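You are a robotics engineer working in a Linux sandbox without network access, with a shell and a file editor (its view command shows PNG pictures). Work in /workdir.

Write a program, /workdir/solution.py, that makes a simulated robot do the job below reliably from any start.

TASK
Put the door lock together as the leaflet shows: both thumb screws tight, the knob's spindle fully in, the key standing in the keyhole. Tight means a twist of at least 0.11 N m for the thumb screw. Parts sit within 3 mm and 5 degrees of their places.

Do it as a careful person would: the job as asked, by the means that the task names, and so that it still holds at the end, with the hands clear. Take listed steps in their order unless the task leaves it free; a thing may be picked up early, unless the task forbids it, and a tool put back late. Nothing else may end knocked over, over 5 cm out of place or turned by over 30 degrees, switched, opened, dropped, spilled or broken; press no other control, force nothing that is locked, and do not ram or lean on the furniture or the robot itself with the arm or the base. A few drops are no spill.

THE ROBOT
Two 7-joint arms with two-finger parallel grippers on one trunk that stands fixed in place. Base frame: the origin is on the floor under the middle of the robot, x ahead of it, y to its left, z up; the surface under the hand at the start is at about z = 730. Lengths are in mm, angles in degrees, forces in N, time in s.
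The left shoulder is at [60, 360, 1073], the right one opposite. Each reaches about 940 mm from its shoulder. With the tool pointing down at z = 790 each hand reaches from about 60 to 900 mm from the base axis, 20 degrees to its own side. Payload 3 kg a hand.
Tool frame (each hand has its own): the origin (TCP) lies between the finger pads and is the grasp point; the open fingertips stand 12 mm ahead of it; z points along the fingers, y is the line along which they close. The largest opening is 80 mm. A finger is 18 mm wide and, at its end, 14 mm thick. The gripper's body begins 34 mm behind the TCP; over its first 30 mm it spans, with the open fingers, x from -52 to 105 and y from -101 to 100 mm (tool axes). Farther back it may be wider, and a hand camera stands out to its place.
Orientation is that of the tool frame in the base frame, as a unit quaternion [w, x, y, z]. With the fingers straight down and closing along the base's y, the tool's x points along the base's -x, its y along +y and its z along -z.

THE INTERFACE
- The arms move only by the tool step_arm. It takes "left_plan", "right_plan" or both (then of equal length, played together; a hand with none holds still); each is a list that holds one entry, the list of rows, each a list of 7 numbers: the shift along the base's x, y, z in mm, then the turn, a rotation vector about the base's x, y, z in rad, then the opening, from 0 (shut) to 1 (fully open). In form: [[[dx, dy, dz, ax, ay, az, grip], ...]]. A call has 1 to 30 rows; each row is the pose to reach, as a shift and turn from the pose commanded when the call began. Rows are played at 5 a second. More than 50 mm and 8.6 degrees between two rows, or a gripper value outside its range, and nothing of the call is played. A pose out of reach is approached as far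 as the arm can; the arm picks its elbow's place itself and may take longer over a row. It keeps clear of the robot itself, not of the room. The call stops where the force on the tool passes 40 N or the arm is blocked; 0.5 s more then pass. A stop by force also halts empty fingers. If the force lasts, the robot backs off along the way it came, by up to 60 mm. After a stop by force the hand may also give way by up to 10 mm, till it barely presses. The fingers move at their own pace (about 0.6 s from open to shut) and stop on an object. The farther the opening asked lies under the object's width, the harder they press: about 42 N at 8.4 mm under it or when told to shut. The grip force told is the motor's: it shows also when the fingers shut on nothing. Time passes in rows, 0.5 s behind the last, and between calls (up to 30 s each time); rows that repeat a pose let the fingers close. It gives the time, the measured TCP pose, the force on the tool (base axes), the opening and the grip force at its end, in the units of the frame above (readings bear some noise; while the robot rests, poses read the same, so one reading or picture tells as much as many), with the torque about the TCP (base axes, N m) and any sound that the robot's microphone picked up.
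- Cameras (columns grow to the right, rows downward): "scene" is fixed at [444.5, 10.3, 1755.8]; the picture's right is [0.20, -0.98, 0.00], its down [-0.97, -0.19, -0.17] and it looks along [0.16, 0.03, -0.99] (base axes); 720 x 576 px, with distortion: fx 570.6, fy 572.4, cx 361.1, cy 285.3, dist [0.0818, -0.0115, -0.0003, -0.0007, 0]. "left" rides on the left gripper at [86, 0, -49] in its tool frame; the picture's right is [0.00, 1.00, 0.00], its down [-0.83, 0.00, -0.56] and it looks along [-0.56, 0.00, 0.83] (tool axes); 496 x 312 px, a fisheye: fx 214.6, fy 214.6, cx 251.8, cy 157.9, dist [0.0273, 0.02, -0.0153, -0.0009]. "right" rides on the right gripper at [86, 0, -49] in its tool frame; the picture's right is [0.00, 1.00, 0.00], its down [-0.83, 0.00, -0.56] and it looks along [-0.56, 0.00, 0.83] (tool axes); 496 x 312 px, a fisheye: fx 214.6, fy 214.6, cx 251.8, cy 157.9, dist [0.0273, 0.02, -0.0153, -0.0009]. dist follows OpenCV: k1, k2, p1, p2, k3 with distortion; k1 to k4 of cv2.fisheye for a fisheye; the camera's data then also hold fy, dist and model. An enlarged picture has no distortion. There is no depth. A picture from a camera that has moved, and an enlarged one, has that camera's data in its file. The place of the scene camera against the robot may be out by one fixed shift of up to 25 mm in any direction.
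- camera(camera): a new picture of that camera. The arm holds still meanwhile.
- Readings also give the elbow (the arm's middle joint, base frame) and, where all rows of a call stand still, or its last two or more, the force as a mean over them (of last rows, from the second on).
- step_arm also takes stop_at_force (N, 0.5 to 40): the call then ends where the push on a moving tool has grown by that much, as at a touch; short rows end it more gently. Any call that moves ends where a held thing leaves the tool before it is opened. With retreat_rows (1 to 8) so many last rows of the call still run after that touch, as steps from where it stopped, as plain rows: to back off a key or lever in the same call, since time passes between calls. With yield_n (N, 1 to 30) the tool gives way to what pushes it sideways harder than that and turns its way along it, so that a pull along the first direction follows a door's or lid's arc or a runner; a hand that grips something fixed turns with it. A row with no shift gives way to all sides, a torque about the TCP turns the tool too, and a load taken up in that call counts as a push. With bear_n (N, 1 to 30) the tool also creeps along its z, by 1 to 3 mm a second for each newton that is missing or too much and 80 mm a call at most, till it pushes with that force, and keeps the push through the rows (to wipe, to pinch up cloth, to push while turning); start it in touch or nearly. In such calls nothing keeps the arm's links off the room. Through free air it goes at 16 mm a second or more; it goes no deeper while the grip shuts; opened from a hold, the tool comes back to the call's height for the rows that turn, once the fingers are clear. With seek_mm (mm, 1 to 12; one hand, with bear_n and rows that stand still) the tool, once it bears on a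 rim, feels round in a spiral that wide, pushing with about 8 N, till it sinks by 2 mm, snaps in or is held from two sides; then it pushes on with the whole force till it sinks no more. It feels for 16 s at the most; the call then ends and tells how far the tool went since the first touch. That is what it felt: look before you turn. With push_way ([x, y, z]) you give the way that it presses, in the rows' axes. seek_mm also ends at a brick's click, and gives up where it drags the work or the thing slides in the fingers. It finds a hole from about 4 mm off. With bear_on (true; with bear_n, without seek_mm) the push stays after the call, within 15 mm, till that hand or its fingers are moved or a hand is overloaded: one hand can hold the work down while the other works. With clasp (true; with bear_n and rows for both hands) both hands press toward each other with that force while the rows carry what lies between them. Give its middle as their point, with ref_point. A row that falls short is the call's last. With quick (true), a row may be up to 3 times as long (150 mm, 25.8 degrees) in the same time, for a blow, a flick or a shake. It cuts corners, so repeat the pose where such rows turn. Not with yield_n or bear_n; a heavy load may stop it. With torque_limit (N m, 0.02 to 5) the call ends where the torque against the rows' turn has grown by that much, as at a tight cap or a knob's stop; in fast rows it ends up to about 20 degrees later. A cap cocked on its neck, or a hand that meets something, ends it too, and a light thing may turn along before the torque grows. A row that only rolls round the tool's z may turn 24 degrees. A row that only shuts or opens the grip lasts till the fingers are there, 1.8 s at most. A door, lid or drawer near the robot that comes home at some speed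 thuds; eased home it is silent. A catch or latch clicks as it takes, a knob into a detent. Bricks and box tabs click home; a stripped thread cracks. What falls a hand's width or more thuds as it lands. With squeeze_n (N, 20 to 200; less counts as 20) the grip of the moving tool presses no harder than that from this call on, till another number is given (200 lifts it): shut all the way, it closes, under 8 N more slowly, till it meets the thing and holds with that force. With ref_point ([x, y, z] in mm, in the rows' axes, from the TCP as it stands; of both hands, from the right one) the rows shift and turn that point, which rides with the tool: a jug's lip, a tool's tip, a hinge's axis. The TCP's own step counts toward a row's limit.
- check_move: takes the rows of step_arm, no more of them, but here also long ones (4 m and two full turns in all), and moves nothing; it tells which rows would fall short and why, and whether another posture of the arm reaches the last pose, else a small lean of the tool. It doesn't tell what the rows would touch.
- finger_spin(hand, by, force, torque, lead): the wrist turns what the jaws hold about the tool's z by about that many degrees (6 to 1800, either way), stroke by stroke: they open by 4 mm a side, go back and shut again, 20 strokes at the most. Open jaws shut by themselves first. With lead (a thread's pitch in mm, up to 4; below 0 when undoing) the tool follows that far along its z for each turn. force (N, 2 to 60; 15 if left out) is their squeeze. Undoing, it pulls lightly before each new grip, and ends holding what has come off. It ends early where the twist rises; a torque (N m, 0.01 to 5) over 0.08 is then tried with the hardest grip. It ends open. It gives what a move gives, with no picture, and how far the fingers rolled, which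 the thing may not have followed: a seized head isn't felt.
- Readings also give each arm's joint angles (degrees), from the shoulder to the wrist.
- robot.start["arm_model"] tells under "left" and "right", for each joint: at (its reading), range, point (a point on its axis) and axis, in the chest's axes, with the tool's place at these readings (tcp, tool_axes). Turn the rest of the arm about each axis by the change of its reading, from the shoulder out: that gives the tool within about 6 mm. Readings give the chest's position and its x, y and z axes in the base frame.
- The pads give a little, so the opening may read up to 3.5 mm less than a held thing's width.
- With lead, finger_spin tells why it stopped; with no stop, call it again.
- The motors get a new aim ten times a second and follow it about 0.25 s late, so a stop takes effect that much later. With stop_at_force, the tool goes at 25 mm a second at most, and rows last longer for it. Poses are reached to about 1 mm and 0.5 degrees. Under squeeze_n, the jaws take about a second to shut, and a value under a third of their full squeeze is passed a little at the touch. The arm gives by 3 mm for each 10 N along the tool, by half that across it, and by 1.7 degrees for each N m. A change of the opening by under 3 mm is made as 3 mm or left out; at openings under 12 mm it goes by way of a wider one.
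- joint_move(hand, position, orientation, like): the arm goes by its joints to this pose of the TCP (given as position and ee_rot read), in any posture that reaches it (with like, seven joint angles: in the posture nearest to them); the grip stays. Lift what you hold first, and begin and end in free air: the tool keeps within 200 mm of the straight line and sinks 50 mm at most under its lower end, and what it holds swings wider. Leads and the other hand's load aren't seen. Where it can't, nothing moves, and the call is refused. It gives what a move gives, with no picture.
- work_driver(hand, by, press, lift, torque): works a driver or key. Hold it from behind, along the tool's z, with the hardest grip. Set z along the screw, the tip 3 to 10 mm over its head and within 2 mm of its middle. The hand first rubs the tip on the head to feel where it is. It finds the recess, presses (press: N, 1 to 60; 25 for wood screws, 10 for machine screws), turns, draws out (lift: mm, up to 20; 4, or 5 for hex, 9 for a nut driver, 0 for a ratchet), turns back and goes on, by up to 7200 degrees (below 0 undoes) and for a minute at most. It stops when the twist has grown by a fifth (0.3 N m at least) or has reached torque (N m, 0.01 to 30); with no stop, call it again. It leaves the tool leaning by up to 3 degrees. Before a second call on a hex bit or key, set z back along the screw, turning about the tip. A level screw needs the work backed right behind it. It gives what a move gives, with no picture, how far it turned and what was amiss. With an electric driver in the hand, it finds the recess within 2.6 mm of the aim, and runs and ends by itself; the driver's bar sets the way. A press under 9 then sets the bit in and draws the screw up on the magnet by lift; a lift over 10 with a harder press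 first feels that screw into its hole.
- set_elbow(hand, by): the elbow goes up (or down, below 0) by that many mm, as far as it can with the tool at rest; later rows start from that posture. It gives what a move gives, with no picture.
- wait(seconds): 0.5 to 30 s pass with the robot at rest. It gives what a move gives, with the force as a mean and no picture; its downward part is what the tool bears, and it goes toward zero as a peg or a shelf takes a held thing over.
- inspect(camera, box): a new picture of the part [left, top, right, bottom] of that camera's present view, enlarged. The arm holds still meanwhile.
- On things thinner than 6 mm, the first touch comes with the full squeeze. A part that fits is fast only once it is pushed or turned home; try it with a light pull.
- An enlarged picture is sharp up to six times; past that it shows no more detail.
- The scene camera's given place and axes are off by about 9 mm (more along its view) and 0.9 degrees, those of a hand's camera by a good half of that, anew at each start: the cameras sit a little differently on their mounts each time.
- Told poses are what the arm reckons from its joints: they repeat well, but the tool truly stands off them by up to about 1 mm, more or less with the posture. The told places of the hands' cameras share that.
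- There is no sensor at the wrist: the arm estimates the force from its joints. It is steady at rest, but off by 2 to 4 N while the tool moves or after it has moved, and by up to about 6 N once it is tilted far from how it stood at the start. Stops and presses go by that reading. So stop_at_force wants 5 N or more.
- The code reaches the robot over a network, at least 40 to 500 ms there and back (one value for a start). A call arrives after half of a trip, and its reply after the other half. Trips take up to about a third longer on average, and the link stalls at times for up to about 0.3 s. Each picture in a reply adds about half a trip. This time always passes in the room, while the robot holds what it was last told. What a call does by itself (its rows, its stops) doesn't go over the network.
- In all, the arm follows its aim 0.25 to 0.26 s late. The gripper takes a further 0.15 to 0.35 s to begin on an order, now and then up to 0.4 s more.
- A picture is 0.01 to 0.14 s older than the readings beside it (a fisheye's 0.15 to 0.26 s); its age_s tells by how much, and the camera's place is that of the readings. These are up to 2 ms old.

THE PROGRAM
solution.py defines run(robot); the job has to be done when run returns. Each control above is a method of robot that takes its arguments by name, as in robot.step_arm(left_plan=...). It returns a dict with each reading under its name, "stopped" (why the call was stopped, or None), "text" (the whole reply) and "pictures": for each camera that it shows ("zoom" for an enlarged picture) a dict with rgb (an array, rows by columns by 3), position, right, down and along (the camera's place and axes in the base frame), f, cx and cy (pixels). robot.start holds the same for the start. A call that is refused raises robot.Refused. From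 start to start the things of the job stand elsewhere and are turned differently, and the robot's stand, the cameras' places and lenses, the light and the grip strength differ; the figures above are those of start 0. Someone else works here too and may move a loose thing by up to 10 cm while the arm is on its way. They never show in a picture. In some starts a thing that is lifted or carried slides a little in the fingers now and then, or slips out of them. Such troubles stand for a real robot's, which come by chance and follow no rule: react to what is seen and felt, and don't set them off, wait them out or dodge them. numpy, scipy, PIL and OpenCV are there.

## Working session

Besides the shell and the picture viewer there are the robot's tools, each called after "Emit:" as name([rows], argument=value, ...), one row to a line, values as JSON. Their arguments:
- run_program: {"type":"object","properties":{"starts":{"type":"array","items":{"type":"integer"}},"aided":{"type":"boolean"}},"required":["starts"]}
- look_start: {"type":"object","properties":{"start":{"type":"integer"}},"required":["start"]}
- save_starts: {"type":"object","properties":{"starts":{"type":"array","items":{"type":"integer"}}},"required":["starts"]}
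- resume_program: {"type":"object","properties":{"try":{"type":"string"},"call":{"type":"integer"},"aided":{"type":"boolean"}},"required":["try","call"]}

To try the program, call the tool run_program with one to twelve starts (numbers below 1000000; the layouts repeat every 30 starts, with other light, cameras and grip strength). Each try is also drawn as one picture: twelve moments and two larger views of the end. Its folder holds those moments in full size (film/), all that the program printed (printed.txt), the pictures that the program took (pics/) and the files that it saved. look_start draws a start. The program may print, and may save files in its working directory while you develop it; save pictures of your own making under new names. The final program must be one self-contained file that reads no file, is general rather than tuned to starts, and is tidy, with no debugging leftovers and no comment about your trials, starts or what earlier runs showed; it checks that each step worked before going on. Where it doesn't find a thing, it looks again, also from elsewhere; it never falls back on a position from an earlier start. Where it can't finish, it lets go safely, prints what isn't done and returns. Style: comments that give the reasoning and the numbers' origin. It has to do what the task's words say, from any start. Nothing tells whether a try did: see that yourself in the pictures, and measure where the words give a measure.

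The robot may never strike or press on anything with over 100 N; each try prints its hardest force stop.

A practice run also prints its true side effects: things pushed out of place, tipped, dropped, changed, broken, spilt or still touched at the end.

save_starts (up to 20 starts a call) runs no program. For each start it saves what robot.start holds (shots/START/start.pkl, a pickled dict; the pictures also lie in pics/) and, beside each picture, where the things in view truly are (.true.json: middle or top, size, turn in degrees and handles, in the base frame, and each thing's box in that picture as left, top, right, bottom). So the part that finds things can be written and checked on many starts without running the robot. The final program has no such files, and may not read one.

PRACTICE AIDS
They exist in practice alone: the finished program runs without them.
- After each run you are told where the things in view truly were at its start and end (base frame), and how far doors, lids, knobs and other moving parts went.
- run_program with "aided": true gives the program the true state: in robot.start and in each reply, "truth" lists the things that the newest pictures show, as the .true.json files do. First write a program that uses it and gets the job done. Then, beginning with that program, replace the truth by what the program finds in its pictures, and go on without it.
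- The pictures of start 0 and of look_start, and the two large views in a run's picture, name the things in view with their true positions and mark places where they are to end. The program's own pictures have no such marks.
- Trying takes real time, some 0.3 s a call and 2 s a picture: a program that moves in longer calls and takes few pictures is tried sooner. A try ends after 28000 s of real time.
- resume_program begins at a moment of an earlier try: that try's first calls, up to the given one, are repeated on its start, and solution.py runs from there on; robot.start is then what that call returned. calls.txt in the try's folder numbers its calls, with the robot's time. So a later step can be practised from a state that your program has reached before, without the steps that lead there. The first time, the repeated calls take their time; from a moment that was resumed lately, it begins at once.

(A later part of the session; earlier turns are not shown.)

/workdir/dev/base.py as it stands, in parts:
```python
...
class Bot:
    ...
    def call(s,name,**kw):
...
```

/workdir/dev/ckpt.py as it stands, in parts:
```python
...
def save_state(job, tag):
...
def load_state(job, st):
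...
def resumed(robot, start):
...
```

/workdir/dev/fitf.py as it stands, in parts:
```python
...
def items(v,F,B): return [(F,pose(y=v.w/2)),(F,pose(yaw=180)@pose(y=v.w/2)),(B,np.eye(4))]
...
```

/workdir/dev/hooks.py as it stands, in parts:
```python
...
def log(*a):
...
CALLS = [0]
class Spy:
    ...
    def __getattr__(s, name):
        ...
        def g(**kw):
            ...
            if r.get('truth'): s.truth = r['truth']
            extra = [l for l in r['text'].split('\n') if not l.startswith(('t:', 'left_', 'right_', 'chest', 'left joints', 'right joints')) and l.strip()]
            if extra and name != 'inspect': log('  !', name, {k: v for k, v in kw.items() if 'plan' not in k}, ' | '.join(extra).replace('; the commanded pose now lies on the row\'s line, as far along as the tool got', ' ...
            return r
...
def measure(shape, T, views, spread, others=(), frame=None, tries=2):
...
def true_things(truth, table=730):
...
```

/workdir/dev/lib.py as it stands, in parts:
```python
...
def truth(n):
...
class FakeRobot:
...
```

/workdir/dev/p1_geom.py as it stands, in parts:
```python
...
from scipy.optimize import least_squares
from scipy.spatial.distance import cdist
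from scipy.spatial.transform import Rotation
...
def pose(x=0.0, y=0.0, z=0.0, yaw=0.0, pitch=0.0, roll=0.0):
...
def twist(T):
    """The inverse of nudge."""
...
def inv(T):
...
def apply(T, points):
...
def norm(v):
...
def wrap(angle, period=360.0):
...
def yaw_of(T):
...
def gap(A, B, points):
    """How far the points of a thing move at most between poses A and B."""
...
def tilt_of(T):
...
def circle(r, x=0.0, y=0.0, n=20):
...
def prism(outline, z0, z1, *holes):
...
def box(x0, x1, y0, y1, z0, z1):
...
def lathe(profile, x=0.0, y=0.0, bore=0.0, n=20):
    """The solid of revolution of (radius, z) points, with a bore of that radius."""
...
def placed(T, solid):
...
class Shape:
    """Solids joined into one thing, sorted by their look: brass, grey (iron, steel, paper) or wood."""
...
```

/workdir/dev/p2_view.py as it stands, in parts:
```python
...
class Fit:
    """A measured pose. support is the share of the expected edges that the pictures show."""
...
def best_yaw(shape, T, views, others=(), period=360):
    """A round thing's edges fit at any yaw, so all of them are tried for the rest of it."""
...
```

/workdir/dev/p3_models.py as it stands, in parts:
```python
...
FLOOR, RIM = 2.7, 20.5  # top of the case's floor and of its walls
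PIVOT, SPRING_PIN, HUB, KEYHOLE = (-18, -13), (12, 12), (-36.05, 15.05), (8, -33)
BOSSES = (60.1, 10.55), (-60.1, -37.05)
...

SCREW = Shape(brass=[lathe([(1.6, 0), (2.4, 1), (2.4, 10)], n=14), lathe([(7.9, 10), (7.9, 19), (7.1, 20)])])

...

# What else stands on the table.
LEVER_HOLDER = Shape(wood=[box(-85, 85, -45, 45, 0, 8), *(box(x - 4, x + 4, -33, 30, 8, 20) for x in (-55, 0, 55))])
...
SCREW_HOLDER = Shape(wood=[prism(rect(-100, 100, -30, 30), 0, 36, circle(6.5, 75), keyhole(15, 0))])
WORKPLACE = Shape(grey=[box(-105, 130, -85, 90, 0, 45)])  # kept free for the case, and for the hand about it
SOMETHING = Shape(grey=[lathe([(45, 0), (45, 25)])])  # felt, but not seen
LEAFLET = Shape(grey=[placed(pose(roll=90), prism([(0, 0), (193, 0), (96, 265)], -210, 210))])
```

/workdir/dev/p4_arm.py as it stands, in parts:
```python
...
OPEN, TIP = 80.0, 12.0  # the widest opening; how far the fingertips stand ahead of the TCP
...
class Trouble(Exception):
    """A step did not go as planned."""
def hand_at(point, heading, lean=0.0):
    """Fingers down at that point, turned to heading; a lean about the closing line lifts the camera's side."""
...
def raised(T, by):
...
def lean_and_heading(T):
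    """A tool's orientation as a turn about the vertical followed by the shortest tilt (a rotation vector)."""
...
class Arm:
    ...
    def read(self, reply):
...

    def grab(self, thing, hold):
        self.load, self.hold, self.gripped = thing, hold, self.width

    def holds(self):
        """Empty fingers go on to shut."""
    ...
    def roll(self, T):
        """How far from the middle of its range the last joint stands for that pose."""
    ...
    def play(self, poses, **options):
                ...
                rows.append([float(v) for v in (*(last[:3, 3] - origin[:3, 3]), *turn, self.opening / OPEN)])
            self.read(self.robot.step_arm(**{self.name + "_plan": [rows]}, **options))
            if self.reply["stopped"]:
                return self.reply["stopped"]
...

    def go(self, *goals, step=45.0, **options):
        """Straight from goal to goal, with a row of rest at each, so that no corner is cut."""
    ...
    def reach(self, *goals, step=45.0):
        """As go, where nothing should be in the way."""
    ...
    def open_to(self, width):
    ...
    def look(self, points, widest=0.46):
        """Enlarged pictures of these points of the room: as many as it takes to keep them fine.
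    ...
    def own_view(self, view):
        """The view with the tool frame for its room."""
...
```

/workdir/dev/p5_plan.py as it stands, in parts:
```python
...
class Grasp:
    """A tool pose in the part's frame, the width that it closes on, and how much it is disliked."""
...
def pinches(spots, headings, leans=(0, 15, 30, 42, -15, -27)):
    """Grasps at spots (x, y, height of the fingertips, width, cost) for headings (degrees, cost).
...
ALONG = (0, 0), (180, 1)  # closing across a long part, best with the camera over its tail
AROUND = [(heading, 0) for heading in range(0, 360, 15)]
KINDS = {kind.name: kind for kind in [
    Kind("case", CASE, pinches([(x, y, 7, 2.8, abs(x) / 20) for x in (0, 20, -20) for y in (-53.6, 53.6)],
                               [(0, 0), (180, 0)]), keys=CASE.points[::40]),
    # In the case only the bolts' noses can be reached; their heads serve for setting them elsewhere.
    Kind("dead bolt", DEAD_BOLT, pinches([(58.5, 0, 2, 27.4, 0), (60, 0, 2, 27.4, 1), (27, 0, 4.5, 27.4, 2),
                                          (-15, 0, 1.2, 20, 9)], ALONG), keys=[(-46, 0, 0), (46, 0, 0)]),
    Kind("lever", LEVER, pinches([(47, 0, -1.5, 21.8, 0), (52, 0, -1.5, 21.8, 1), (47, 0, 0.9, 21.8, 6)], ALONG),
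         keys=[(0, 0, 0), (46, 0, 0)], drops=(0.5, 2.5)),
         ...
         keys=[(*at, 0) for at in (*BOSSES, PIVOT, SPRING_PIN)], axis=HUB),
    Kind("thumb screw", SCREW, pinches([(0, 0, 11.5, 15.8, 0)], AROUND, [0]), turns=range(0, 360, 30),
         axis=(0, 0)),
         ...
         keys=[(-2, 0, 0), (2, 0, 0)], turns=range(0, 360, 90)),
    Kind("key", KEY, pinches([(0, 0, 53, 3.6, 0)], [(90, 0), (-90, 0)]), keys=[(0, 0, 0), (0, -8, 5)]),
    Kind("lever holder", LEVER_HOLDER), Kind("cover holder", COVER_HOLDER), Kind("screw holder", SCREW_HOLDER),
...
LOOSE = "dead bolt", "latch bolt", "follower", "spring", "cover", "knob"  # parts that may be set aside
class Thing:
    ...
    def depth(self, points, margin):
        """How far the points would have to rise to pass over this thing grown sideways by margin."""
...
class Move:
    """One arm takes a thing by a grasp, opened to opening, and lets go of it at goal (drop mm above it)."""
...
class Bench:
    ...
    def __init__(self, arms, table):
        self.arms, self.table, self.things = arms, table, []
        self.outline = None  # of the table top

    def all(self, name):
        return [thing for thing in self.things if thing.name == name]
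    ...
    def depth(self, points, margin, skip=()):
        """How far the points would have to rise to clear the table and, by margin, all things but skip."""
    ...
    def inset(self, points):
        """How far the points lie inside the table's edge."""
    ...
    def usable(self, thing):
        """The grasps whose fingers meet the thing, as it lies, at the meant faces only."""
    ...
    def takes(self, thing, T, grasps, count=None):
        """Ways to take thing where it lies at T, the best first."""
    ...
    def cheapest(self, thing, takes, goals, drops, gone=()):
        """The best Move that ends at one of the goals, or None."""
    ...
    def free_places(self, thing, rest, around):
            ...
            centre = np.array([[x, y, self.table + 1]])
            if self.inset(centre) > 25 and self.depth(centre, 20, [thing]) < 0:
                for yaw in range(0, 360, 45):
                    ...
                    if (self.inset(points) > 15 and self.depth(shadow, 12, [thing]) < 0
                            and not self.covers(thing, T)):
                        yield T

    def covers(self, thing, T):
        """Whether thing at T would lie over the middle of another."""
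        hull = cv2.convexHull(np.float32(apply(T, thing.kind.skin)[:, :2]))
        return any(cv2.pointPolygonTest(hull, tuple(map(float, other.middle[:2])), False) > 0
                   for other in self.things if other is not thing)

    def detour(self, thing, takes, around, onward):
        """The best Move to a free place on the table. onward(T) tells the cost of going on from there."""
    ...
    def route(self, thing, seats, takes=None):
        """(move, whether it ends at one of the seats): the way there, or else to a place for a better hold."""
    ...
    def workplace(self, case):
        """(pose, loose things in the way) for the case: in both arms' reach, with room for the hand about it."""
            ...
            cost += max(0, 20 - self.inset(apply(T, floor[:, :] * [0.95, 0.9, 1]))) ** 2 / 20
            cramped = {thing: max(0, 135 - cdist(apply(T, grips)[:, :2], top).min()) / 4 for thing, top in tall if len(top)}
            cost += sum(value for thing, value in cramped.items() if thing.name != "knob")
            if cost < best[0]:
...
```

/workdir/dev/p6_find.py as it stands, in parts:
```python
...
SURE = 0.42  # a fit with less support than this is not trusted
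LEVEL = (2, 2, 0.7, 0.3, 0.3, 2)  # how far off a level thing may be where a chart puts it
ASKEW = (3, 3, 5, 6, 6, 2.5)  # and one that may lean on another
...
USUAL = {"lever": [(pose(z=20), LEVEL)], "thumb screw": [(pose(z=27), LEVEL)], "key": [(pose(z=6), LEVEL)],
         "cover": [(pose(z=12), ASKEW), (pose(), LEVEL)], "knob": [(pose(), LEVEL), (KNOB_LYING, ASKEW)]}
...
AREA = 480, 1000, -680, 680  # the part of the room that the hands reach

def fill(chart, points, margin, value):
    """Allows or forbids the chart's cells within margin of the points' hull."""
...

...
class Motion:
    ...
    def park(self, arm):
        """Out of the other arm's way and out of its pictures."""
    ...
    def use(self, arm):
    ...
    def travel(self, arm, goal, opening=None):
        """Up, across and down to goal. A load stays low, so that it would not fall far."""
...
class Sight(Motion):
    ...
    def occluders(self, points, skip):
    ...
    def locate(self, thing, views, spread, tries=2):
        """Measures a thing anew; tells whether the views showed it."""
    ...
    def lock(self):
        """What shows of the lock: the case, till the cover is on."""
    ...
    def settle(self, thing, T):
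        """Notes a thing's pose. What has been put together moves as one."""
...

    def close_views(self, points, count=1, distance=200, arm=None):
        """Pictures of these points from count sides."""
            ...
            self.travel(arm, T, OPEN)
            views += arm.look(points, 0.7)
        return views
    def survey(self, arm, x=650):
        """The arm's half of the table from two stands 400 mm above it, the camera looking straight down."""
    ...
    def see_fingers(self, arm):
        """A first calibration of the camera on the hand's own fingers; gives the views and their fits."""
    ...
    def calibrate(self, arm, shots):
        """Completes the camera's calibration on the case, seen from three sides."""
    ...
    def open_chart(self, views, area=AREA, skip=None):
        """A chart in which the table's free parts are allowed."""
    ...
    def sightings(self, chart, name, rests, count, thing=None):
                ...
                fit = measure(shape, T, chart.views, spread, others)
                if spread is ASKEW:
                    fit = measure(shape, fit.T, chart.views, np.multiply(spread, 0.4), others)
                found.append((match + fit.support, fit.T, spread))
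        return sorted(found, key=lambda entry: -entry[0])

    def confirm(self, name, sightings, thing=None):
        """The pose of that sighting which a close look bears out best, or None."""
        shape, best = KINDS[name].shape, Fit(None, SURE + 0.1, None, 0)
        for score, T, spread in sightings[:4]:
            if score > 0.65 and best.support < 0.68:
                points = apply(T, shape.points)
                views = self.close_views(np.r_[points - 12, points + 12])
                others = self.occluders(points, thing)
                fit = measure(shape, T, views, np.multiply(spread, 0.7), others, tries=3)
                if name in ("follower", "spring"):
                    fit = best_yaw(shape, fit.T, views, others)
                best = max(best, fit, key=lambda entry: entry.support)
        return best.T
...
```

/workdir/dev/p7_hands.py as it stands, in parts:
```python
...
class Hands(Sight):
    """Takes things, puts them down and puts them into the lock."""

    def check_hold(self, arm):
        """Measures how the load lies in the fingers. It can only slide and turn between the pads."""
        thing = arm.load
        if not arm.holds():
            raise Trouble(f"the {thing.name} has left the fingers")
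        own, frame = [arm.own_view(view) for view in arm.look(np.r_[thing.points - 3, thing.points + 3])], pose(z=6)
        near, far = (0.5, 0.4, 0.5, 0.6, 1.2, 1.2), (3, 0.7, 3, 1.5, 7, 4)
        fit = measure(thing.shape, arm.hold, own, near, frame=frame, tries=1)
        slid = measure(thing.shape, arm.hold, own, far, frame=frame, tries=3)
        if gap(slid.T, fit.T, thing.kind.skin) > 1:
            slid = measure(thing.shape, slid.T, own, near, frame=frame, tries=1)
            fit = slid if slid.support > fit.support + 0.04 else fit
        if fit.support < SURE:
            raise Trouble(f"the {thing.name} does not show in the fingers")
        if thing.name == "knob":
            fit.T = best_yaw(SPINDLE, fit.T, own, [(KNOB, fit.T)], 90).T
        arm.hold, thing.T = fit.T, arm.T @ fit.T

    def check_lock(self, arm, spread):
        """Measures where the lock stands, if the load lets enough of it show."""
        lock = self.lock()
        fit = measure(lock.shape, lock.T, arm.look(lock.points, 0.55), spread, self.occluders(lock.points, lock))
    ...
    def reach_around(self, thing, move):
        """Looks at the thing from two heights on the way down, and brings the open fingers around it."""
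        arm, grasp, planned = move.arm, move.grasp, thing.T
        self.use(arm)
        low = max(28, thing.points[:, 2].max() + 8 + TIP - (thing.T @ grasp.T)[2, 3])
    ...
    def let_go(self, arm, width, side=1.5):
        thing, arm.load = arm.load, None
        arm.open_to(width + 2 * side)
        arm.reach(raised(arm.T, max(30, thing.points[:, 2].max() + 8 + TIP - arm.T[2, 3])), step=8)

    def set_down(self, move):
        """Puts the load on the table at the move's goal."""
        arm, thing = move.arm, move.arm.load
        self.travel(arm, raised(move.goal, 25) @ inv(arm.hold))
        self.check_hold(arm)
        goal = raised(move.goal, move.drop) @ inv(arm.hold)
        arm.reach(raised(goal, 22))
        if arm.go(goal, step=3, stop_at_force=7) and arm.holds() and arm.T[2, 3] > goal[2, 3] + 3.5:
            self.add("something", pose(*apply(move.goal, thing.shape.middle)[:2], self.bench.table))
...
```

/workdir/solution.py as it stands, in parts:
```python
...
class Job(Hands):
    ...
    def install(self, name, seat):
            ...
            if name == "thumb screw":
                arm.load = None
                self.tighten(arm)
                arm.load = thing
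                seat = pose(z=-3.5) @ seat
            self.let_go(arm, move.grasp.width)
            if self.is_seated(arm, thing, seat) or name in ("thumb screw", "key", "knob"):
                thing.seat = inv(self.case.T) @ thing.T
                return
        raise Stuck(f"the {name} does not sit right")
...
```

View /workdir/out/a.png

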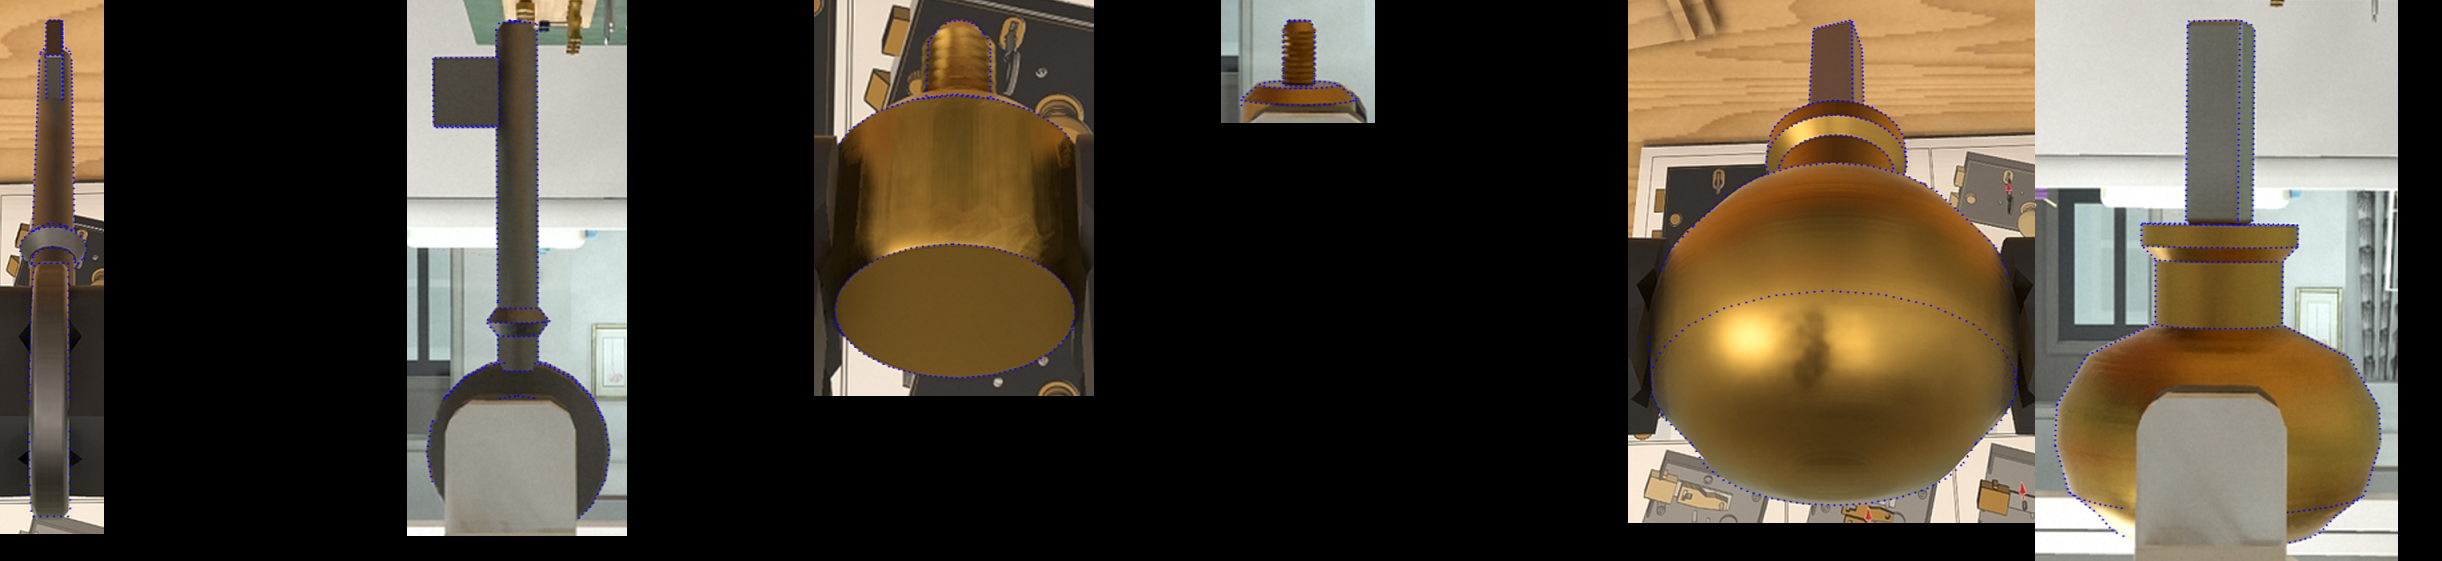

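```bash
cd /workdir
python3 - <<'E'
p='/workdir/dev/p3_models.py'; s=open(p).read()
a=s.index('SCREW = Shape'); b=s.index('# What else stands')
s=s[:a]+'''SCREW = Shape(brass=[lathe([(1.5, 0), (2.25, 1), (2.25, 9)], n=14), lathe([(5.6, 9), (8.05, 11), (8.05, 18.55), (7.07, 20)])])

SPINDLE = Shape(grey=[box(-3.8, 3.8, -3.8, 3.8, 0, 27.8)])
KNOB = Shape(
    brass=[lathe([(11, 27.9), (11, 30.9), (8.9, 32.9), (8.9, 41.9), (18.3, 46.4), (22.7, 53.4), (23, 58.5),
                  (21, 64.8), (15, 70.4), (7, 73), (2, 73.6)], n=24)],
    grey=[box(-3.8, 3.8, -3.8, 3.8, 0, 27.9)])

KEY = Shape(grey=[
    lathe([(2.3, 0), (2.97, 0.7), (2.97, 41.4), (4.7, 43.4), (2.97, 45.45), (2.97, 50.5)], n=14),
    box(-1.36, 1.36, -11.95, -2.5, 5.5, 15.25),
    placed(pose(z=62.3, pitch=90), prism(circle(13.25), -2, 2, circle(8.2)))])

'''+s[b:]
s=s.replace('''WORKPLACE = Shape(grey=[box(-105, 130, -85, 90, 0, 45)])  # kept free for the case, and for the hand about it
''','''# Kept free about the case: the palm swings 105 mm around each screw that it turns.
WORKPLACE = Shape(grey=[lathe([(112, 0), (112, 9)], *at) for at in (*BOSSES, (0, 0))])
''')
open(p,'w').write(s)

p='/workdir/dev/p5_plan.py'; s=open(p).read()
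s=s.replace("pinches([(47, 0, -1.5, 21.8, 0), (52, 0, -1.5, 21.8, 1), (47, 0, 0.9, 21.8, 6)], ALONG)","pinches([(47, 0, -1.2, 21.8, 0), (52, 0, -1.2, 21.8, 1), (47, 0, 0.9, 21.8, 6)], ALONG)")
s=s.replace("pinches([(0, 0, 11.5, 15.8, 0)], AROUND, [0])","pinches([(0, 0, 11, 16.1, 0)], AROUND, [0])")
s=s.replace("pinches([(0, 0, 53, 3.6, 0)]","pinches([(0, 0, 53, 4, 0)]")
s=s.replace('''        self.outline = None  # of the table top
''','''        self.outline = None  # of the table top
        self.reserved = None  # room in which nothing is to be set down
''')
s=s.replace('''                            and not self.covers(thing, T)):''','''                            and not self.covers(thing, T) and not (self.reserved and self.reserved.depth(shadow, 0) > 0)):''')
s=s.replace('''            if self.inset(centre) > 25 and self.depth(centre, 20, [thing]) < 0:''','''            if self.inset(centre) > 25 and self.depth(centre, 20, [thing]) < 0 and min(
                    norm((centre[0] - arm.shoulder)[:2]) for arm in self.arms) < 830:''')
s=s.replace('''            cramped = {thing: max(0, 135 - cdist(apply(T, grips)[:, :2], top).min()) / 4 for thing, top in tall if len(top)}
''','''            apart = {thing: cdist(apply(T, grips)[:, :2], top).min(1) for thing, top in tall if len(top)}
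            cramped = {thing: max(0, 135 - d.min()) / 4 if d[:2].min() > 112 else math.inf for thing, d in apart.items()}
''')
open(p,'w').write(s)

p='/workdir/dev/p4_arm.py'; s=open(p).read()
s=s.replace('''            self.read(self.robot.step_arm(**{self.name + "_plan": [rows]}, **options))
''','''            self.call("step_arm", **{self.name + "_plan": [rows]}, **options)
''')
s=s.replace('''    def grab(self''','''    def call(self, control, **arguments):
        try:
            self.read(getattr(self.robot, control)(**arguments))
        except self.robot.Refused as refusal:
            raise Trouble(f"the robot refused a move ({refusal})") from None

    def grab(self''')
open(p,'w').write(s)

p='/workdir/dev/p1_geom.py'; s=open(p).read()
s=s.replace("from scipy.spatial.distance import cdist","from scipy.spatial import ConvexHull\nfrom scipy.spatial.distance import cdist")
open(p,'w').write(s)

p='/workdir/dev/p6_find.py'; s=open(p).read()
s=s.replace('''def fill(chart''','''def tumbled(kind):
    """The ways in which a thing can come to rest: on a face of its hull that lies under its middle."""
    hull, middle, downs = ConvexHull(kind.shape.points), kind.skin.mean(0), [np.array([0, 0, -1])]
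    depths = -(hull.equations @ np.r_[middle, 1])
    for k in np.argsort(depths):
        down = hull.equations[k, :3]
        if (hull.equations @ np.r_[middle + depths[k] * down, 1]).max() < 0.3:
            if len(kind.turns) > 1:
                down = np.array([math.hypot(*down[:2]), 0, down[2]])
            if max(down @ other for other in downs) < 0.9:
                downs.append(down)
                T = np.eye(4)
                T[:3, :3] = Rotation.align_vectors([[0, 0, -1]], [down])[0].as_matrix()
                yield raised(T, -apply(T, kind.shape.points)[:, 2].min())


def fill(chart''')
s=s.replace('''    def confirm(self, name, sightings, thing=None):
        """The pose of that sighting which a close look bears out best, or None."""
        shape, best = KINDS[name].shape, Fit(None, SURE + 0.1, None, 0)
        for score, T, spread in sightings[:4]:
            if score > 0.65 and best.support < 0.68:
                points = apply(T, shape.points)
                views = self.close_views(np.r_[points - 12, points + 12])
''','''    def confirm(self, name, sightings, thing=None, sides=1):
        """The pose of that sighting which a close look bears out best, or None."""
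        shape, best = KINDS[name].shape, Fit(None, SURE + 0.12, None, 0)
        twins = [other for other in self.bench.all(name) if other is not thing]
        sightings = [entry for entry in sightings if entry[0] > 0.65 and all(
            norm(apply(entry[1], shape.middle) - other.middle) > 6 for other in twins)]
        for _, T, spread in sightings[:4]:
            if best.support < 0.68:
                points = apply(T, shape.points)
                views = self.close_views(np.r_[points - 12, points + 12], sides)
''')
s=s.replace('''                if name in ("follower", "spring"):
                    fit = best_yaw(shape, fit.T, views, others)
''','''                if spread is ASKEW:
                    fit = measure(shape, fit.T, views, np.multiply(spread, 0.3), others)
                if name in ("follower", "spring"):
                    fit = best_yaw(shape, fit.T, views, others)
''')
s=s.rstrip('\n')+'''

    def overview(self, point):
        """A chart's worth of pictures of the 170 mm around point, from two sides."""
        ring = np.c_[circle(170, *point[:2]), np.full(20, self.bench.table)]
        area = np.c_[np.mgrid[-3:4, -3:4].reshape(2, -1).T * 55 + point[:2], np.full(49, self.bench.table)]
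        views = self.close_views(np.r_[ring, area], 2, 330, widest=0.36)
        return views, (point[0] - 180, point[0] + 180, point[1] - 180, point[1] + 180)

    def search(self, name, thing=None):
        """Looks for a thing that was not found, or has been moved or dropped: near its last place, then all over
        the table from other stands than at first; on the bare table, then on top of other things."""
        free = [*USUAL.get(name, []), *([(pose(), LEVEL)] if name not in ("cover", "knob") else [])]
        if name not in ("case", "cover", "knob"):
            free += [(rest, ASKEW) for rest in tumbled(KINDS[name])]
        for near in (True, False) if thing else (False,):
            views, area = self.overview(thing.middle) if near else (
                [view for arm in self.arms for view in self.survey(arm, 700)], AREA)
            chart = self.open_chart(views, area, thing)
            T = self.confirm(name, self.sightings(chart, name, free, 3, thing), thing, 2)
            if T is None and name != "case":
                self.mask(chart, only=["leaflet"])
                perched = [(raised(rest, height), ASKEW) for rest, _ in free if rest[2, 3] < 6 or tilt_of(rest) > 5
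                           for height in (9, 23)]
                T = self.confirm(name, self.sightings(chart, name, free + perched, 2, thing), thing, 2)
            if T is not None:
                return T
        return None


'''
s=s.replace("def close_views(self, points, count=1, distance=200, arm=None):","def close_views(self, points, count=1, distance=200, arm=None, widest=0.7):").replace("views += arm.look(points, 0.7)","views += arm.look(points, widest)")
open(p,'w').write(s)

p='/workdir/dev/p7_hands.py'; s=open(p).read()
a=s.index('    def check_hold'); b=s.index('    def check_lock')
s=s[:a]+'''    def check_hold(self, arm):
        """Measures how the load lies in the fingers. It can only slide and turn between the pads."""
        thing = arm.load
        if not arm.holds():
            raise Trouble(f"the {thing.name} has left the fingers")
        own = [arm.own_view(view) for view in arm.look(np.r_[thing.points - 3, thing.points + 3])]
        others = [(other.shape, inv(arm.T) @ other.T) for other in self.bench.near(thing.points, 5, [thing])
                  if other.depth(thing.points, 6) > 0]
        near, far, frame = (0.5, 0.4, 0.5, 0.6, 1.2, 1.2), (3, 0.7, 3, 1.5, 7, 4), pose(z=6)
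        fit = measure(thing.shape, arm.hold, own, near, others, frame, 1)
        slid = measure(thing.shape, arm.hold, own, far, others, frame, 3)
        if gap(slid.T, fit.T, thing.kind.skin) > 1:
            slid = measure(thing.shape, slid.T, own, near, others, frame, 1)
            fit = slid if slid.support > fit.support + 0.06 else fit
        if fit.support < SURE:
            raise Trouble(f"the {thing.name} does not show in the fingers")
        if thing.name == "knob" and not others:
            fit.T = best_yaw(SPINDLE, fit.T, own, [(KNOB, fit.T)], 90).T
        arm.hold, thing.T = fit.T, arm.T @ fit.T

'''+s[b:]
s=s.replace('''        arm, grasp, planned = move.arm, move.grasp, thing.T
''','''        arm, grasp, planned, self.subject = move.arm, move.grasp, thing.T, thing
''')
s=s.replace('''    """Takes things, puts them down and puts them into the lock."""
''','''    """Takes things, puts them down and puts them into the lock."""

    subject = None  # the thing in work
''')
s=s.replace('''        thing, arm.load = arm.load, None
        arm.open_to(width + 2 * side)
        arm.reach(raised(arm.T, max(30, thing.points[:, 2].max() + 8 + TIP - arm.T[2, 3])), step=8)
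''','''        arm.load = None
        arm.open_to(width + 2 * side)
        self.rise(arm)

    def rise(self, arm):
        """Straight up, till the fingers are well over the thing in work."""
        arm.reach(raised(arm.T, np.clip(self.subject.points[:, 2].max() + 8 + TIP - arm.T[2, 3], 30, 60)), step=8)
''')
s=s.replace('''        arm, thing = move.arm, move.arm.load
        self.travel(arm, raised(move.goal, 25) @ inv(arm.hold))
        self.check_hold(arm)
''','''        arm, thing = move.arm, move.arm.load
        self.travel(arm, raised(move.goal, 22) @ inv(arm.hold))
        self.check_hold(arm)
''')
s=s.replace('''        arm.reach(raised(goal, 22))
''','''        arm.reach(raised(goal, 20))
''')
open(p,'w').write(s)
E
cat > dev/p8_job.py <<'E'
# ----------------------------------------------------------------------------
# The job.
# ----------------------------------------------------------------------------

# A screw meets its thread with the tip 18.8 mm up, and is home at 14.5 mm. The thread is M5 x 0.8.
THREAD, HOME, PITCH = 18.8, 14.5, 0.8
TIGHT = 0.13  # N m: a fifth over the 0.11 asked for, and just under where the pads slip on the head
# The leaflet's steps: each part with its seat in the case's frame.
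STEPS = [("dead bolt", pose(27.7, -13, FLOOR)), *(("lever", pose(*PIVOT, FLOOR + 2.85 * k)) for k in (1, 2, 3)),
         ("latch bolt", pose(52.3, 34.1, FLOOR)), ("follower", pose(*HUB, FLOOR)), ("spring", pose(*SPRING_PIN, FLOOR)),
         ("cover", pose(z=RIM)), *(("thumb screw", pose(*at, THREAD - 0.5)) for at in BOSSES),
         ("knob", pose(*HUB, 6.1)), ("key", pose(*KEYHOLE, FLOOR))]


class Stuck(Exception):
    """The job cannot go on."""


class Job(Hands):
    def __init__(self, robot):
        super().__init__(robot)
        self.done = 0  # how many of the steps

    def persist(self, step, *arguments):
        """Repeats a step till it tells that it is done; after trouble, finds out how things stand first."""
        troubled, last = False, "it does not come right"
        for _ in range(10):
            try:
                if troubled:
                    self.recover()
                troubled = False
                if step(*arguments):
                    return
            except Trouble as trouble:
                troubled, last = True, trouble
                log('TROUBLE', trouble)
                print(f"Trying again: {trouble}.")
        raise Stuck(last)

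    def put_away(self, arm):
        """Sets the load down on a free place near by."""
        thing = arm.load
        arm.reach(raised(arm.T, max(0, self.bench.depth(thing.points, 2, [thing]) + 8)), step=5)
        held = Move(0, arm, Grasp(inv(arm.hold), arm.gripped + 1), 0)
        move = self.bench.detour(thing, [held], thing.middle, lambda T: 0)
        if not move:
            raise Stuck(f"there is no place to set the {thing.name} down")
        self.set_down(move)

    def recover(self):
        """Empties the hands, then makes sure of the thing in work and of the lock."""
        for arm in self.arms:
            if arm.holds():
                self.put_away(arm)
            elif arm.T[2, 3] < self.bench.table + 150:
                arm.load = None
                arm.open_to(max(arm.width + 5, arm.opening))
                arm.go(raised(arm.T, 40), step=8)
            arm.load = None
        for thing in dict.fromkeys([self.lock(), self.subject]):
            if thing and thing.name != "leaflet":
                self.find_again(thing)

    def find_again(self, thing):
        rests = self.bench.depth(thing.points, 1, [thing]) > -3
        T = self.confirm(thing.name, [(1, thing.T, ASKEW if tilt_of(thing.T) > 2 else LEVEL)] * rests, thing, 2)
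        T = self.search(thing.name, thing) if T is None else T
        if T is None:
            raise Stuck(f"the {thing.name} cannot be found")
        log('found again', thing.name, T[:3, 3], 'tilt', round(tilt_of(T)), 'moved', round(gap(T, thing.T, thing.kind.skin)))
        self.settle(thing, T)

    def get_bearings(self):
        """Calibrates both cameras and finds the things."""
        self.case, self.bench.things, shots, views = None, [], {}, []
        for arm in self.arms:
            self.use(arm)
            shots[arm] = self.see_fingers(arm)
            views += self.survey(arm)
        self.case, heights = self.add("case", self.find_case(views)[0]), []
        for arm in self.arms[::-1]:
            if not self.calibrate(arm, shots[arm]):
                self.case = None
                raise Trouble("the case does not show from near by")
            heights.append(self.case.T[2, 3])
            log('calibrated', arm.name, twist(arm.mounting), self.case.T[:3, 3], yaw_of(self.case.T))
        self.bench.table = float(np.mean(heights))
        self.find_parts(views)
        return True

    def set_aside(self, thing, place):
        """Takes a loose part off another, or out of the room that the work at place needs."""
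        bench = self.bench
        bench.reserved = Thing("workplace", place)
        move = bench.detour(thing, bench.takes(thing, thing.T, bench.usable(thing)), thing.middle, lambda T: 0)
        bench.reserved = None
        if not move:
            raise Stuck(f"there is no place to set the {thing.name} aside")
        log('== aside', thing.name, move.arm.name, move.goal[:3, 3], 'cost', round(move.cost, 1))
        self.take(thing, move)
        self.set_down(move)

    def find_missing(self):
        """Searches again for a part that the first look missed; it may lie under the cover."""
        missing = [name for name in LOOSE if not self.bench.all(name)]
        if missing:
            T = self.search(missing[0])
            if T is None:
                self.set_aside(self.bench.all("cover")[0], self.bench.all("cover")[0].T)
                T = self.search(missing[0])
            if T is None:
                raise Stuck(f"the {missing[0]} cannot be found")
            self.add(missing[0], T)
        return len(missing) < 2

    def make_room(self):
        """Takes the cover off any part that it lies on, and brings the case where both hands reach all of it."""
        bench, case, cover = self.bench, self.case, self.bench.all("cover")[0]
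        place, blocking = bench.workplace(case)
        if place is None:
            raise Stuck("there is no room to work")
        log('workplace', place[:2, 3], yaw_of(place), [b.name for b in blocking])
        if any(cover.depth(thing.points, 0) > 0 for thing in bench.things if thing.name in LOOSE and thing is not cover):
            blocking = [cover]
        if blocking:
            self.set_aside(blocking[0], place)
            return False
        if place is not case.T:
            move = bench.cheapest(case, bench.takes(case, case.T, case.kind.grasps)[:10], [place], [0])
            self.take(case, move)
            self.set_down(move)
            self.check_lock(move.arm, (2, 2, 1, 0.15, 0.15, 1))
        return True

    def sits(self, thing, seat):
        """Whether a part is well within the 3 mm and 5 degrees allowed; if so, it is noted as part of the lock."""
        off = twist(inv(self.case.T @ seat) @ thing.T)
        off[5] = wrap(off[5], 360 / len(thing.kind.turns)) * (thing.name != "thumb screw")
        if norm(off[:3]) < 2 and norm(off[3:]) < 3.5:
            thing.seat = seat @ pose(*off[:2], 0, off[5])
            thing.T = self.case.T @ thing.seat
        return thing.seat is not None

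    def install(self, name, seat):
        """One go at a step: the part into its seat, or else to a place where it can be taken better."""
        bench, goals = self.bench, [self.case.T @ seat @ pose(yaw=turn) for turn in KINDS[name].turns]
        loose = [thing for thing in bench.all(name) if thing.seat is None]
        if any(self.sits(thing, seat) for thing in loose):
            return True
        # A part that has ended up on the lock comes first: it is in the way of the others.
        loose = [thing for thing in loose if bench.covers(self.case, self.case.T, [thing])] or loose
        routes = [route for route in ((*bench.route(thing, goals), thing) for thing in loose) if route[0]]
        if not routes:
            raise Stuck(f"no hand can bring the {name} to its place")
        move, final, thing = min(routes, key=lambda route: route[0].cost + 5 * (not route[1]))
        arm = move.arm
        log('==', name, arm.name, final, 'cost', round(move.cost, 1), 'grasp', move.grasp.T[:3, 3], np.round(np.r_[lean_and_heading(move.grasp.T)]), move.opening, move.drop)
        self.take(thing, move)
        if not final:
            self.set_down(move)
            return False
        if name == "knob":  # only now is it known how the spindle is turned
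            move = bench.cheapest(thing, [Move(0, arm, Grasp(inv(arm.hold), move.grasp.width), 0)], goals, [0])
            if not move:
                raise Trouble("the knob cannot be put in as it is held")
        seat = inv(self.case.T) @ move.goal
        self.insert(move, seat)
        self.let_go(arm, move.grasp.width)
        self.check_lock(arm, (0.6, 0.6, 0.5, 0.1, 0.1, 0.5))
        thing.T = self.case.T @ seat
        if not self.locate(thing, arm.look(np.r_[thing.points - 3, thing.points + 3]), (1, 1, 1, 1, 1, 2)):
            raise Trouble(f"the {name} does not show in its seat")
        log('seated', twist(inv(self.case.T @ seat) @ thing.T))
        return self.sits(thing, seat)

    def screw_height(self, arm, screw):
        """Measures how high a screw stands in its hole, from the hand above it."""
        self.check_lock(arm, (2, 2, 0.5, 0.1, 0.1, 1.5))
        views = arm.look(np.r_[screw.points - 4, screw.points + 4])
        fit = measure(SCREW, screw.T, views, (0.2, 0.2, 2.5, 0.3, 0.3, 0.1), self.occluders(screw.points, screw))
        if fit.support < SURE:
            screw.seat = None
            raise Stuck("a thumb screw has left its hole")
        screw.seat = pose(*screw.seat[:2, 3], (inv(self.case.T) @ fit.T)[2, 3])
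        screw.T = self.case.T @ screw.seat
        return screw.seat[2, 3]

    def tighten(self, screw):
        """One go at turning a screw home: done when the wrist has felt the twist and the head is seen to be down."""
        self.subject = screw
        moves = self.bench.takes(screw, screw.T, screw.kind.grasps)
        if not moves:
            raise Stuck("no hand can reach a thumb screw")
        move = min(moves, key=lambda move: move.cost + abs(move.arm.roll(screw.T @ move.grasp.T)[0]) / 60
                   + norm(move.arm.T[:3, 3] - screw.middle) / 200)
        arm = move.arm
        self.use(arm)
        self.travel(arm, raised(screw.T @ move.grasp.T, 30), 26)
        upright = hand_at((0, 0, 0), lean_and_heading(arm.T)[1])
        height = self.screw_height(arm, screw)
        goal = self.trim(arm, pose(*apply(screw.T, move.grasp.T[:3, 3])) @ upright, np.zeros((1, 3)))
        arm.go(raised(goal, 30))
        if arm.go(goal, step=5, stop_at_force=8) and arm.T[2, 3] > goal[2, 3] + 1.5:
            raise Trouble("the fingers met something on the way down to a thumb screw")
        # A turn more than it should take; no more, since slipping pads climb off the head.
        left, felt = 360 * (max(0, height - HOME) / PITCH + 1), False
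        while left > 30 and not arm.reply["stopped"]:
            arm.call("finger_spin", hand=arm.name, by=min(left, 900), lead=PITCH, torque=TIGHT)
            left -= max(arm.reply["fingers rolled"], 90)
            felt = "torque asked for" in str(arm.reply["stopped"])
        arm.opening = max(arm.width, 24)
        self.rise(arm)
        height = self.screw_height(arm, screw)
        log('screw', height, felt, self.case.T[:2, 3], yaw_of(self.case.T))
        return felt and height < HOME + 1.2

    def run(self):
        for step in (self.get_bearings, self.find_missing, self.make_room):
            self.persist(step)
        self.assemble()

    def assemble(self):
        for name, seat in STEPS[self.done:]:
            save_state(self, self.done)
            self.persist(self.install, name, seat)
            if name == "thumb screw":
                self.persist(self.tighten, min(self.bench.all(name), key=lambda screw: norm(screw.T[:3, 3] - apply(self.case.T, seat[:3, 3]))))
            self.done += 1

    def withdraw(self):
        """Lets go of what is still held, as low as it will go, and takes both hands away."""
        for arm in self.arms:
            try:
                if arm.holds():
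                    arm.go(raised(arm.T, self.bench.table - arm.T[2, 3]), step=4, stop_at_force=7)
                    self.let_go(arm, arm.width, 4)
                arm.load = None
                self.park(arm)
            except Trouble as trouble:
                print(f"While withdrawing: {trouble}.")


def run(robot):
    job = Job(Spy(robot))
    try:
        job.run()
        print("The lock is put together.")
    except Stuck as reason:
        log('STUCK', reason)
        print(f"Stopped, because {reason}. Not done: {', '.join(name for name, _ in STEPS[job.done:])}.")
    finally:
        job.withdraw()
E
python3 - <<'E'
p='/workdir/dev/p5_plan.py'; s=open(p).read()
s=s.replace('''    def covers(self, thing, T):
        """Whether thing at T would lie over the middle of another."""''','''    def covers(self, thing, T, others=None):
        """Whether the outline of thing at T goes around the middle of another."""''')
s=s.replace("for other in self.things if other is not thing)\n\n    def detour","for other in others or self.things if other is not thing)\n\n    def detour")
open(p,'w').write(s)
p='/workdir/dev/hooks.py'; s=open(p).read()
s=s.replace("            extra = [","            if name == 'finger_spin': log('  keys', [k for k in r if not k.startswith(('left', 'right'))]) if CALLS[0] % 50 == 0 or not hasattr(Spy, 'seen') else 0; Spy.seen = 1\n            extra = [")
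open(p,'w').write(s)
E
cat > /tmp/a.py <<'E'
exec(open('/workdir/dev/lib.py').read())
for k in KINDS.values():
    if k.grasps: print(k.name,[(round(tilt_of(T)),inv(T)[:3,2].round(1).tolist()) for T in tumbled(k)][:9])
for n in (0,8,9,15,19,20,22,24,26,27,29,4,10):
    H=Job(FakeRobot(n)); B=H.bench; B.things=true_things(truth(n)); case=H.case=B.all('case')[0]
    edge=570 if n in (4,9,10,13,19,27) else 520
    B.outline=cv2.convexHull(np.float32([[edge,-545],[edge,600],[1100,600],[1100,-545]]))
    t=time.time(); T,block=B.workplace(case); out=f'{n} {None if T is None else T[:2,3]} {[b.name for b in block]}'
    if T is None: print(out); continue
    for b in block:
        B.reserved=Thing('workplace',T); m=B.detour(b,B.takes(b,b.T,B.usable(b)),b.middle,lambda T:0); B.reserved=None
        out+=f' aside {m and (m.goal[:2,3],round(m.cost,1))}'; b.T=m.goal if m else b.T
    case.T=T
    for name,seat in STEPS:
        th=[x for x in B.all(name) if x.seat is None]
        if not th: continue
        th=th[0]; goals=[T@seat@pose(yaw=a) for a in th.kind.turns]
        for k in range(3):
            m,f=B.route(th,goals); out+=f' {name[:3]}'+('NONE' if not m else f'{m.arm.name[0]}{m.cost:.0f}'+('' if f else '*'))
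            if not m or f: break
            th.T=m.goal
        th.T=T@seat; th.seat=seat
    print(out,round(time.time()-t),flush=True)
E
OMP_NUM_THREADS=1 python3 /tmp/a.py
```

```text
case [(180, [-0.0, 0.0, -1.0]), (90, [0.0, -1.0, 0.0]), (90, [0.0, 1.0, 0.0]), (90, [1.0, 0.0, 0.0]), (90, [-1.0, 0.0, 0.0])]
dead bolt [(179, [0.0, 0.0, -1.0]), (124, [0.1, 0.8, -0.6]), (90, [0.1, 1.0, -0.0]), (90, [0.0, -1.0, 0.0]), (90, [-1.0, 0.0, 0.0])]
lever [(180, [-0.0, 0.0, -1.0]), (90, [0.1, 1.0, -0.0]), (90, [0.1, -1.0, 0.0]), (90, [-1.0, 0.0, 0.0]), (90, [1.0, 0.0, 0.0])]
latch bolt [(177, [0.1, 0.0, -1.0]), (90, [0.0, -1.0, 0.0]), (90, [0.1, 1.0, 0.0]), (90, [1.0, 0.0, 0.0])]
follower [(90, [-0.7, -0.7, 0.0]), (90, [1.0, 0.0, 0.0]), (180, [-0.0, 0.0, -1.0]), (90, [-1.0, 0.1, 0.0]), (90, [0.6, 0.8, -0.0]), (145, [-0.1, -0.6, -0.8]), (143, [0.5, -0.3, -0.8]), (90, [-0.8, 0.6, -0.0]), (90, [0.1, 1.0, 0.0])]
spring [(97, [0.2, -1.0, -0.1]), (90, [-0.5, 0.9, 0.0]), (46, [0.2, -0.7, 0.7]), (46, [-0.4, 0.6, 0.7]), (180, [-0.0, 0.0, -1.0]), (147, [-0.1, -0.5, -0.8]), (55, [0.2, 0.8, 0.6]), (154, [-0.4, 0.2, -0.9]), (131, [0.5, 0.5, -0.7])]
cover [(175, [-0.1, 0.0, -1.0])]
thumb screw [(60, [-0.9, 0.0, 0.5]), (180, [-0.0, 0.0, -1.0]), (90, [-1.0, 0.0, 0.0])]
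knob [(71, [-0.9, 0.0, 0.3]), (180, [-0.0, 0.0, -1.0]), (107, [-1.0, 0.0, -0.3]), (137, [-0.7, 0.0, -0.7])]
key [(89, [-1.0, 0.2, 0.0]), (89, [1.0, 0.2, 0.0]), (88, [-1.0, -0.3, 0.0]), (88, [1.0, -0.3, 0.0]), (80, [0.0, -1.0, 0.2]), (89, [0.0, 1.0, 0.0]), (171, [0.0, -0.2, -1.0])]
0 [648.  90.] [] deal2 levl5 levl2 levl2 latl4 foll2 sprr6 covr5 thul0 thul0 knol0 keyr0 3
8 [684.  15.] ['latch bolt'] aside (array([551.95,  49.1 ]), 1.0) deal2 levl2 levl2 levl2 latl4 foll2 sprr9* sprr4 covr0 thul0 thul0 knor0 keyr0 5
9 [660.  15.] ['latch bolt', 'follower'] aside (array([654.1 , 203.05]), 1.2) aside (array([ 599.6 , -119.79]), 1.5) deal4 levl2 levl2 levl2 latl4 foll2 sprr4 covr0 thul0 thur0 knor0 keyr0 5
15 [660.  60.] ['dead bolt'] aside (array([611.  , 262.85]), 2.3) deal4 levl2 levl2 levl2 latl7* latl4 foll2 sprl4 covr0 thul0 thul0 knoNONE keyl0 6
19 [648.  90.] ['spring'] aside (array([774.48,  62.12]), 1.0) deal2 levl3 levl4 levl6 latl6* latl4 foll2 sprl4 covl5* covl0 thul0 thul0 knor0 keyr0 4
20 [648.  75.] ['knob'] aside (array([670., -95.]), 0.3) deal4 levl2 levl2 levl4 latl4* latr4 foll2 sprr4 covr13* covl2 thul0 thur0 knol0 keyr0 5
22 [672. -45.] ['dead bolt'] aside (array([611.  , 202.85]), 2.6) deal2 levl2 levl2 levl2 latl4 foll2 sprr9 covr0 thur0 thur0 knor0 keyr0 4
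24 [684.  15.] [] deal2 levl2 levl2 levl2 latl4 foll2 sprr10* sprr4 covr0 thur0 thur0 knoNONE keyr0 7
26 [672.  45.] ['cover'] aside (array([ 820., -335.]), 4.4) deal2 levl2 levl2 levl2 latl4 folr2 sprr4 covr0 thul0 thul0 knor0 keyr0 4
27 [648.  30.] [] deaNONE levl2 levl2 levl2 latl4* latr4 foll2 sprl15* sprl4 covr8* covl0 thur0 thur0 knor0 keyr0 5
29 [672.  45.] ['follower'] aside (array([555.21,  -4.6 ]), 1.2) deal2 levl2 levl2 levl2 latl4 folr2 sprl4 covr3 thul0 thur0 knor0 keyr0 4
4 [684. -30.] [] deal2 levl2 levl6 levl8 latl4 foll2 sprl13* sprl4 covr0 thur0 thur0 knor0 keyr0 4
10 [684.   0.] [] deal4 levl2 levl2 levl2 latl4 foll9* foll2 sprr14* sprr4 covr0 thur0 thur0 knor0 keyr0 5
```

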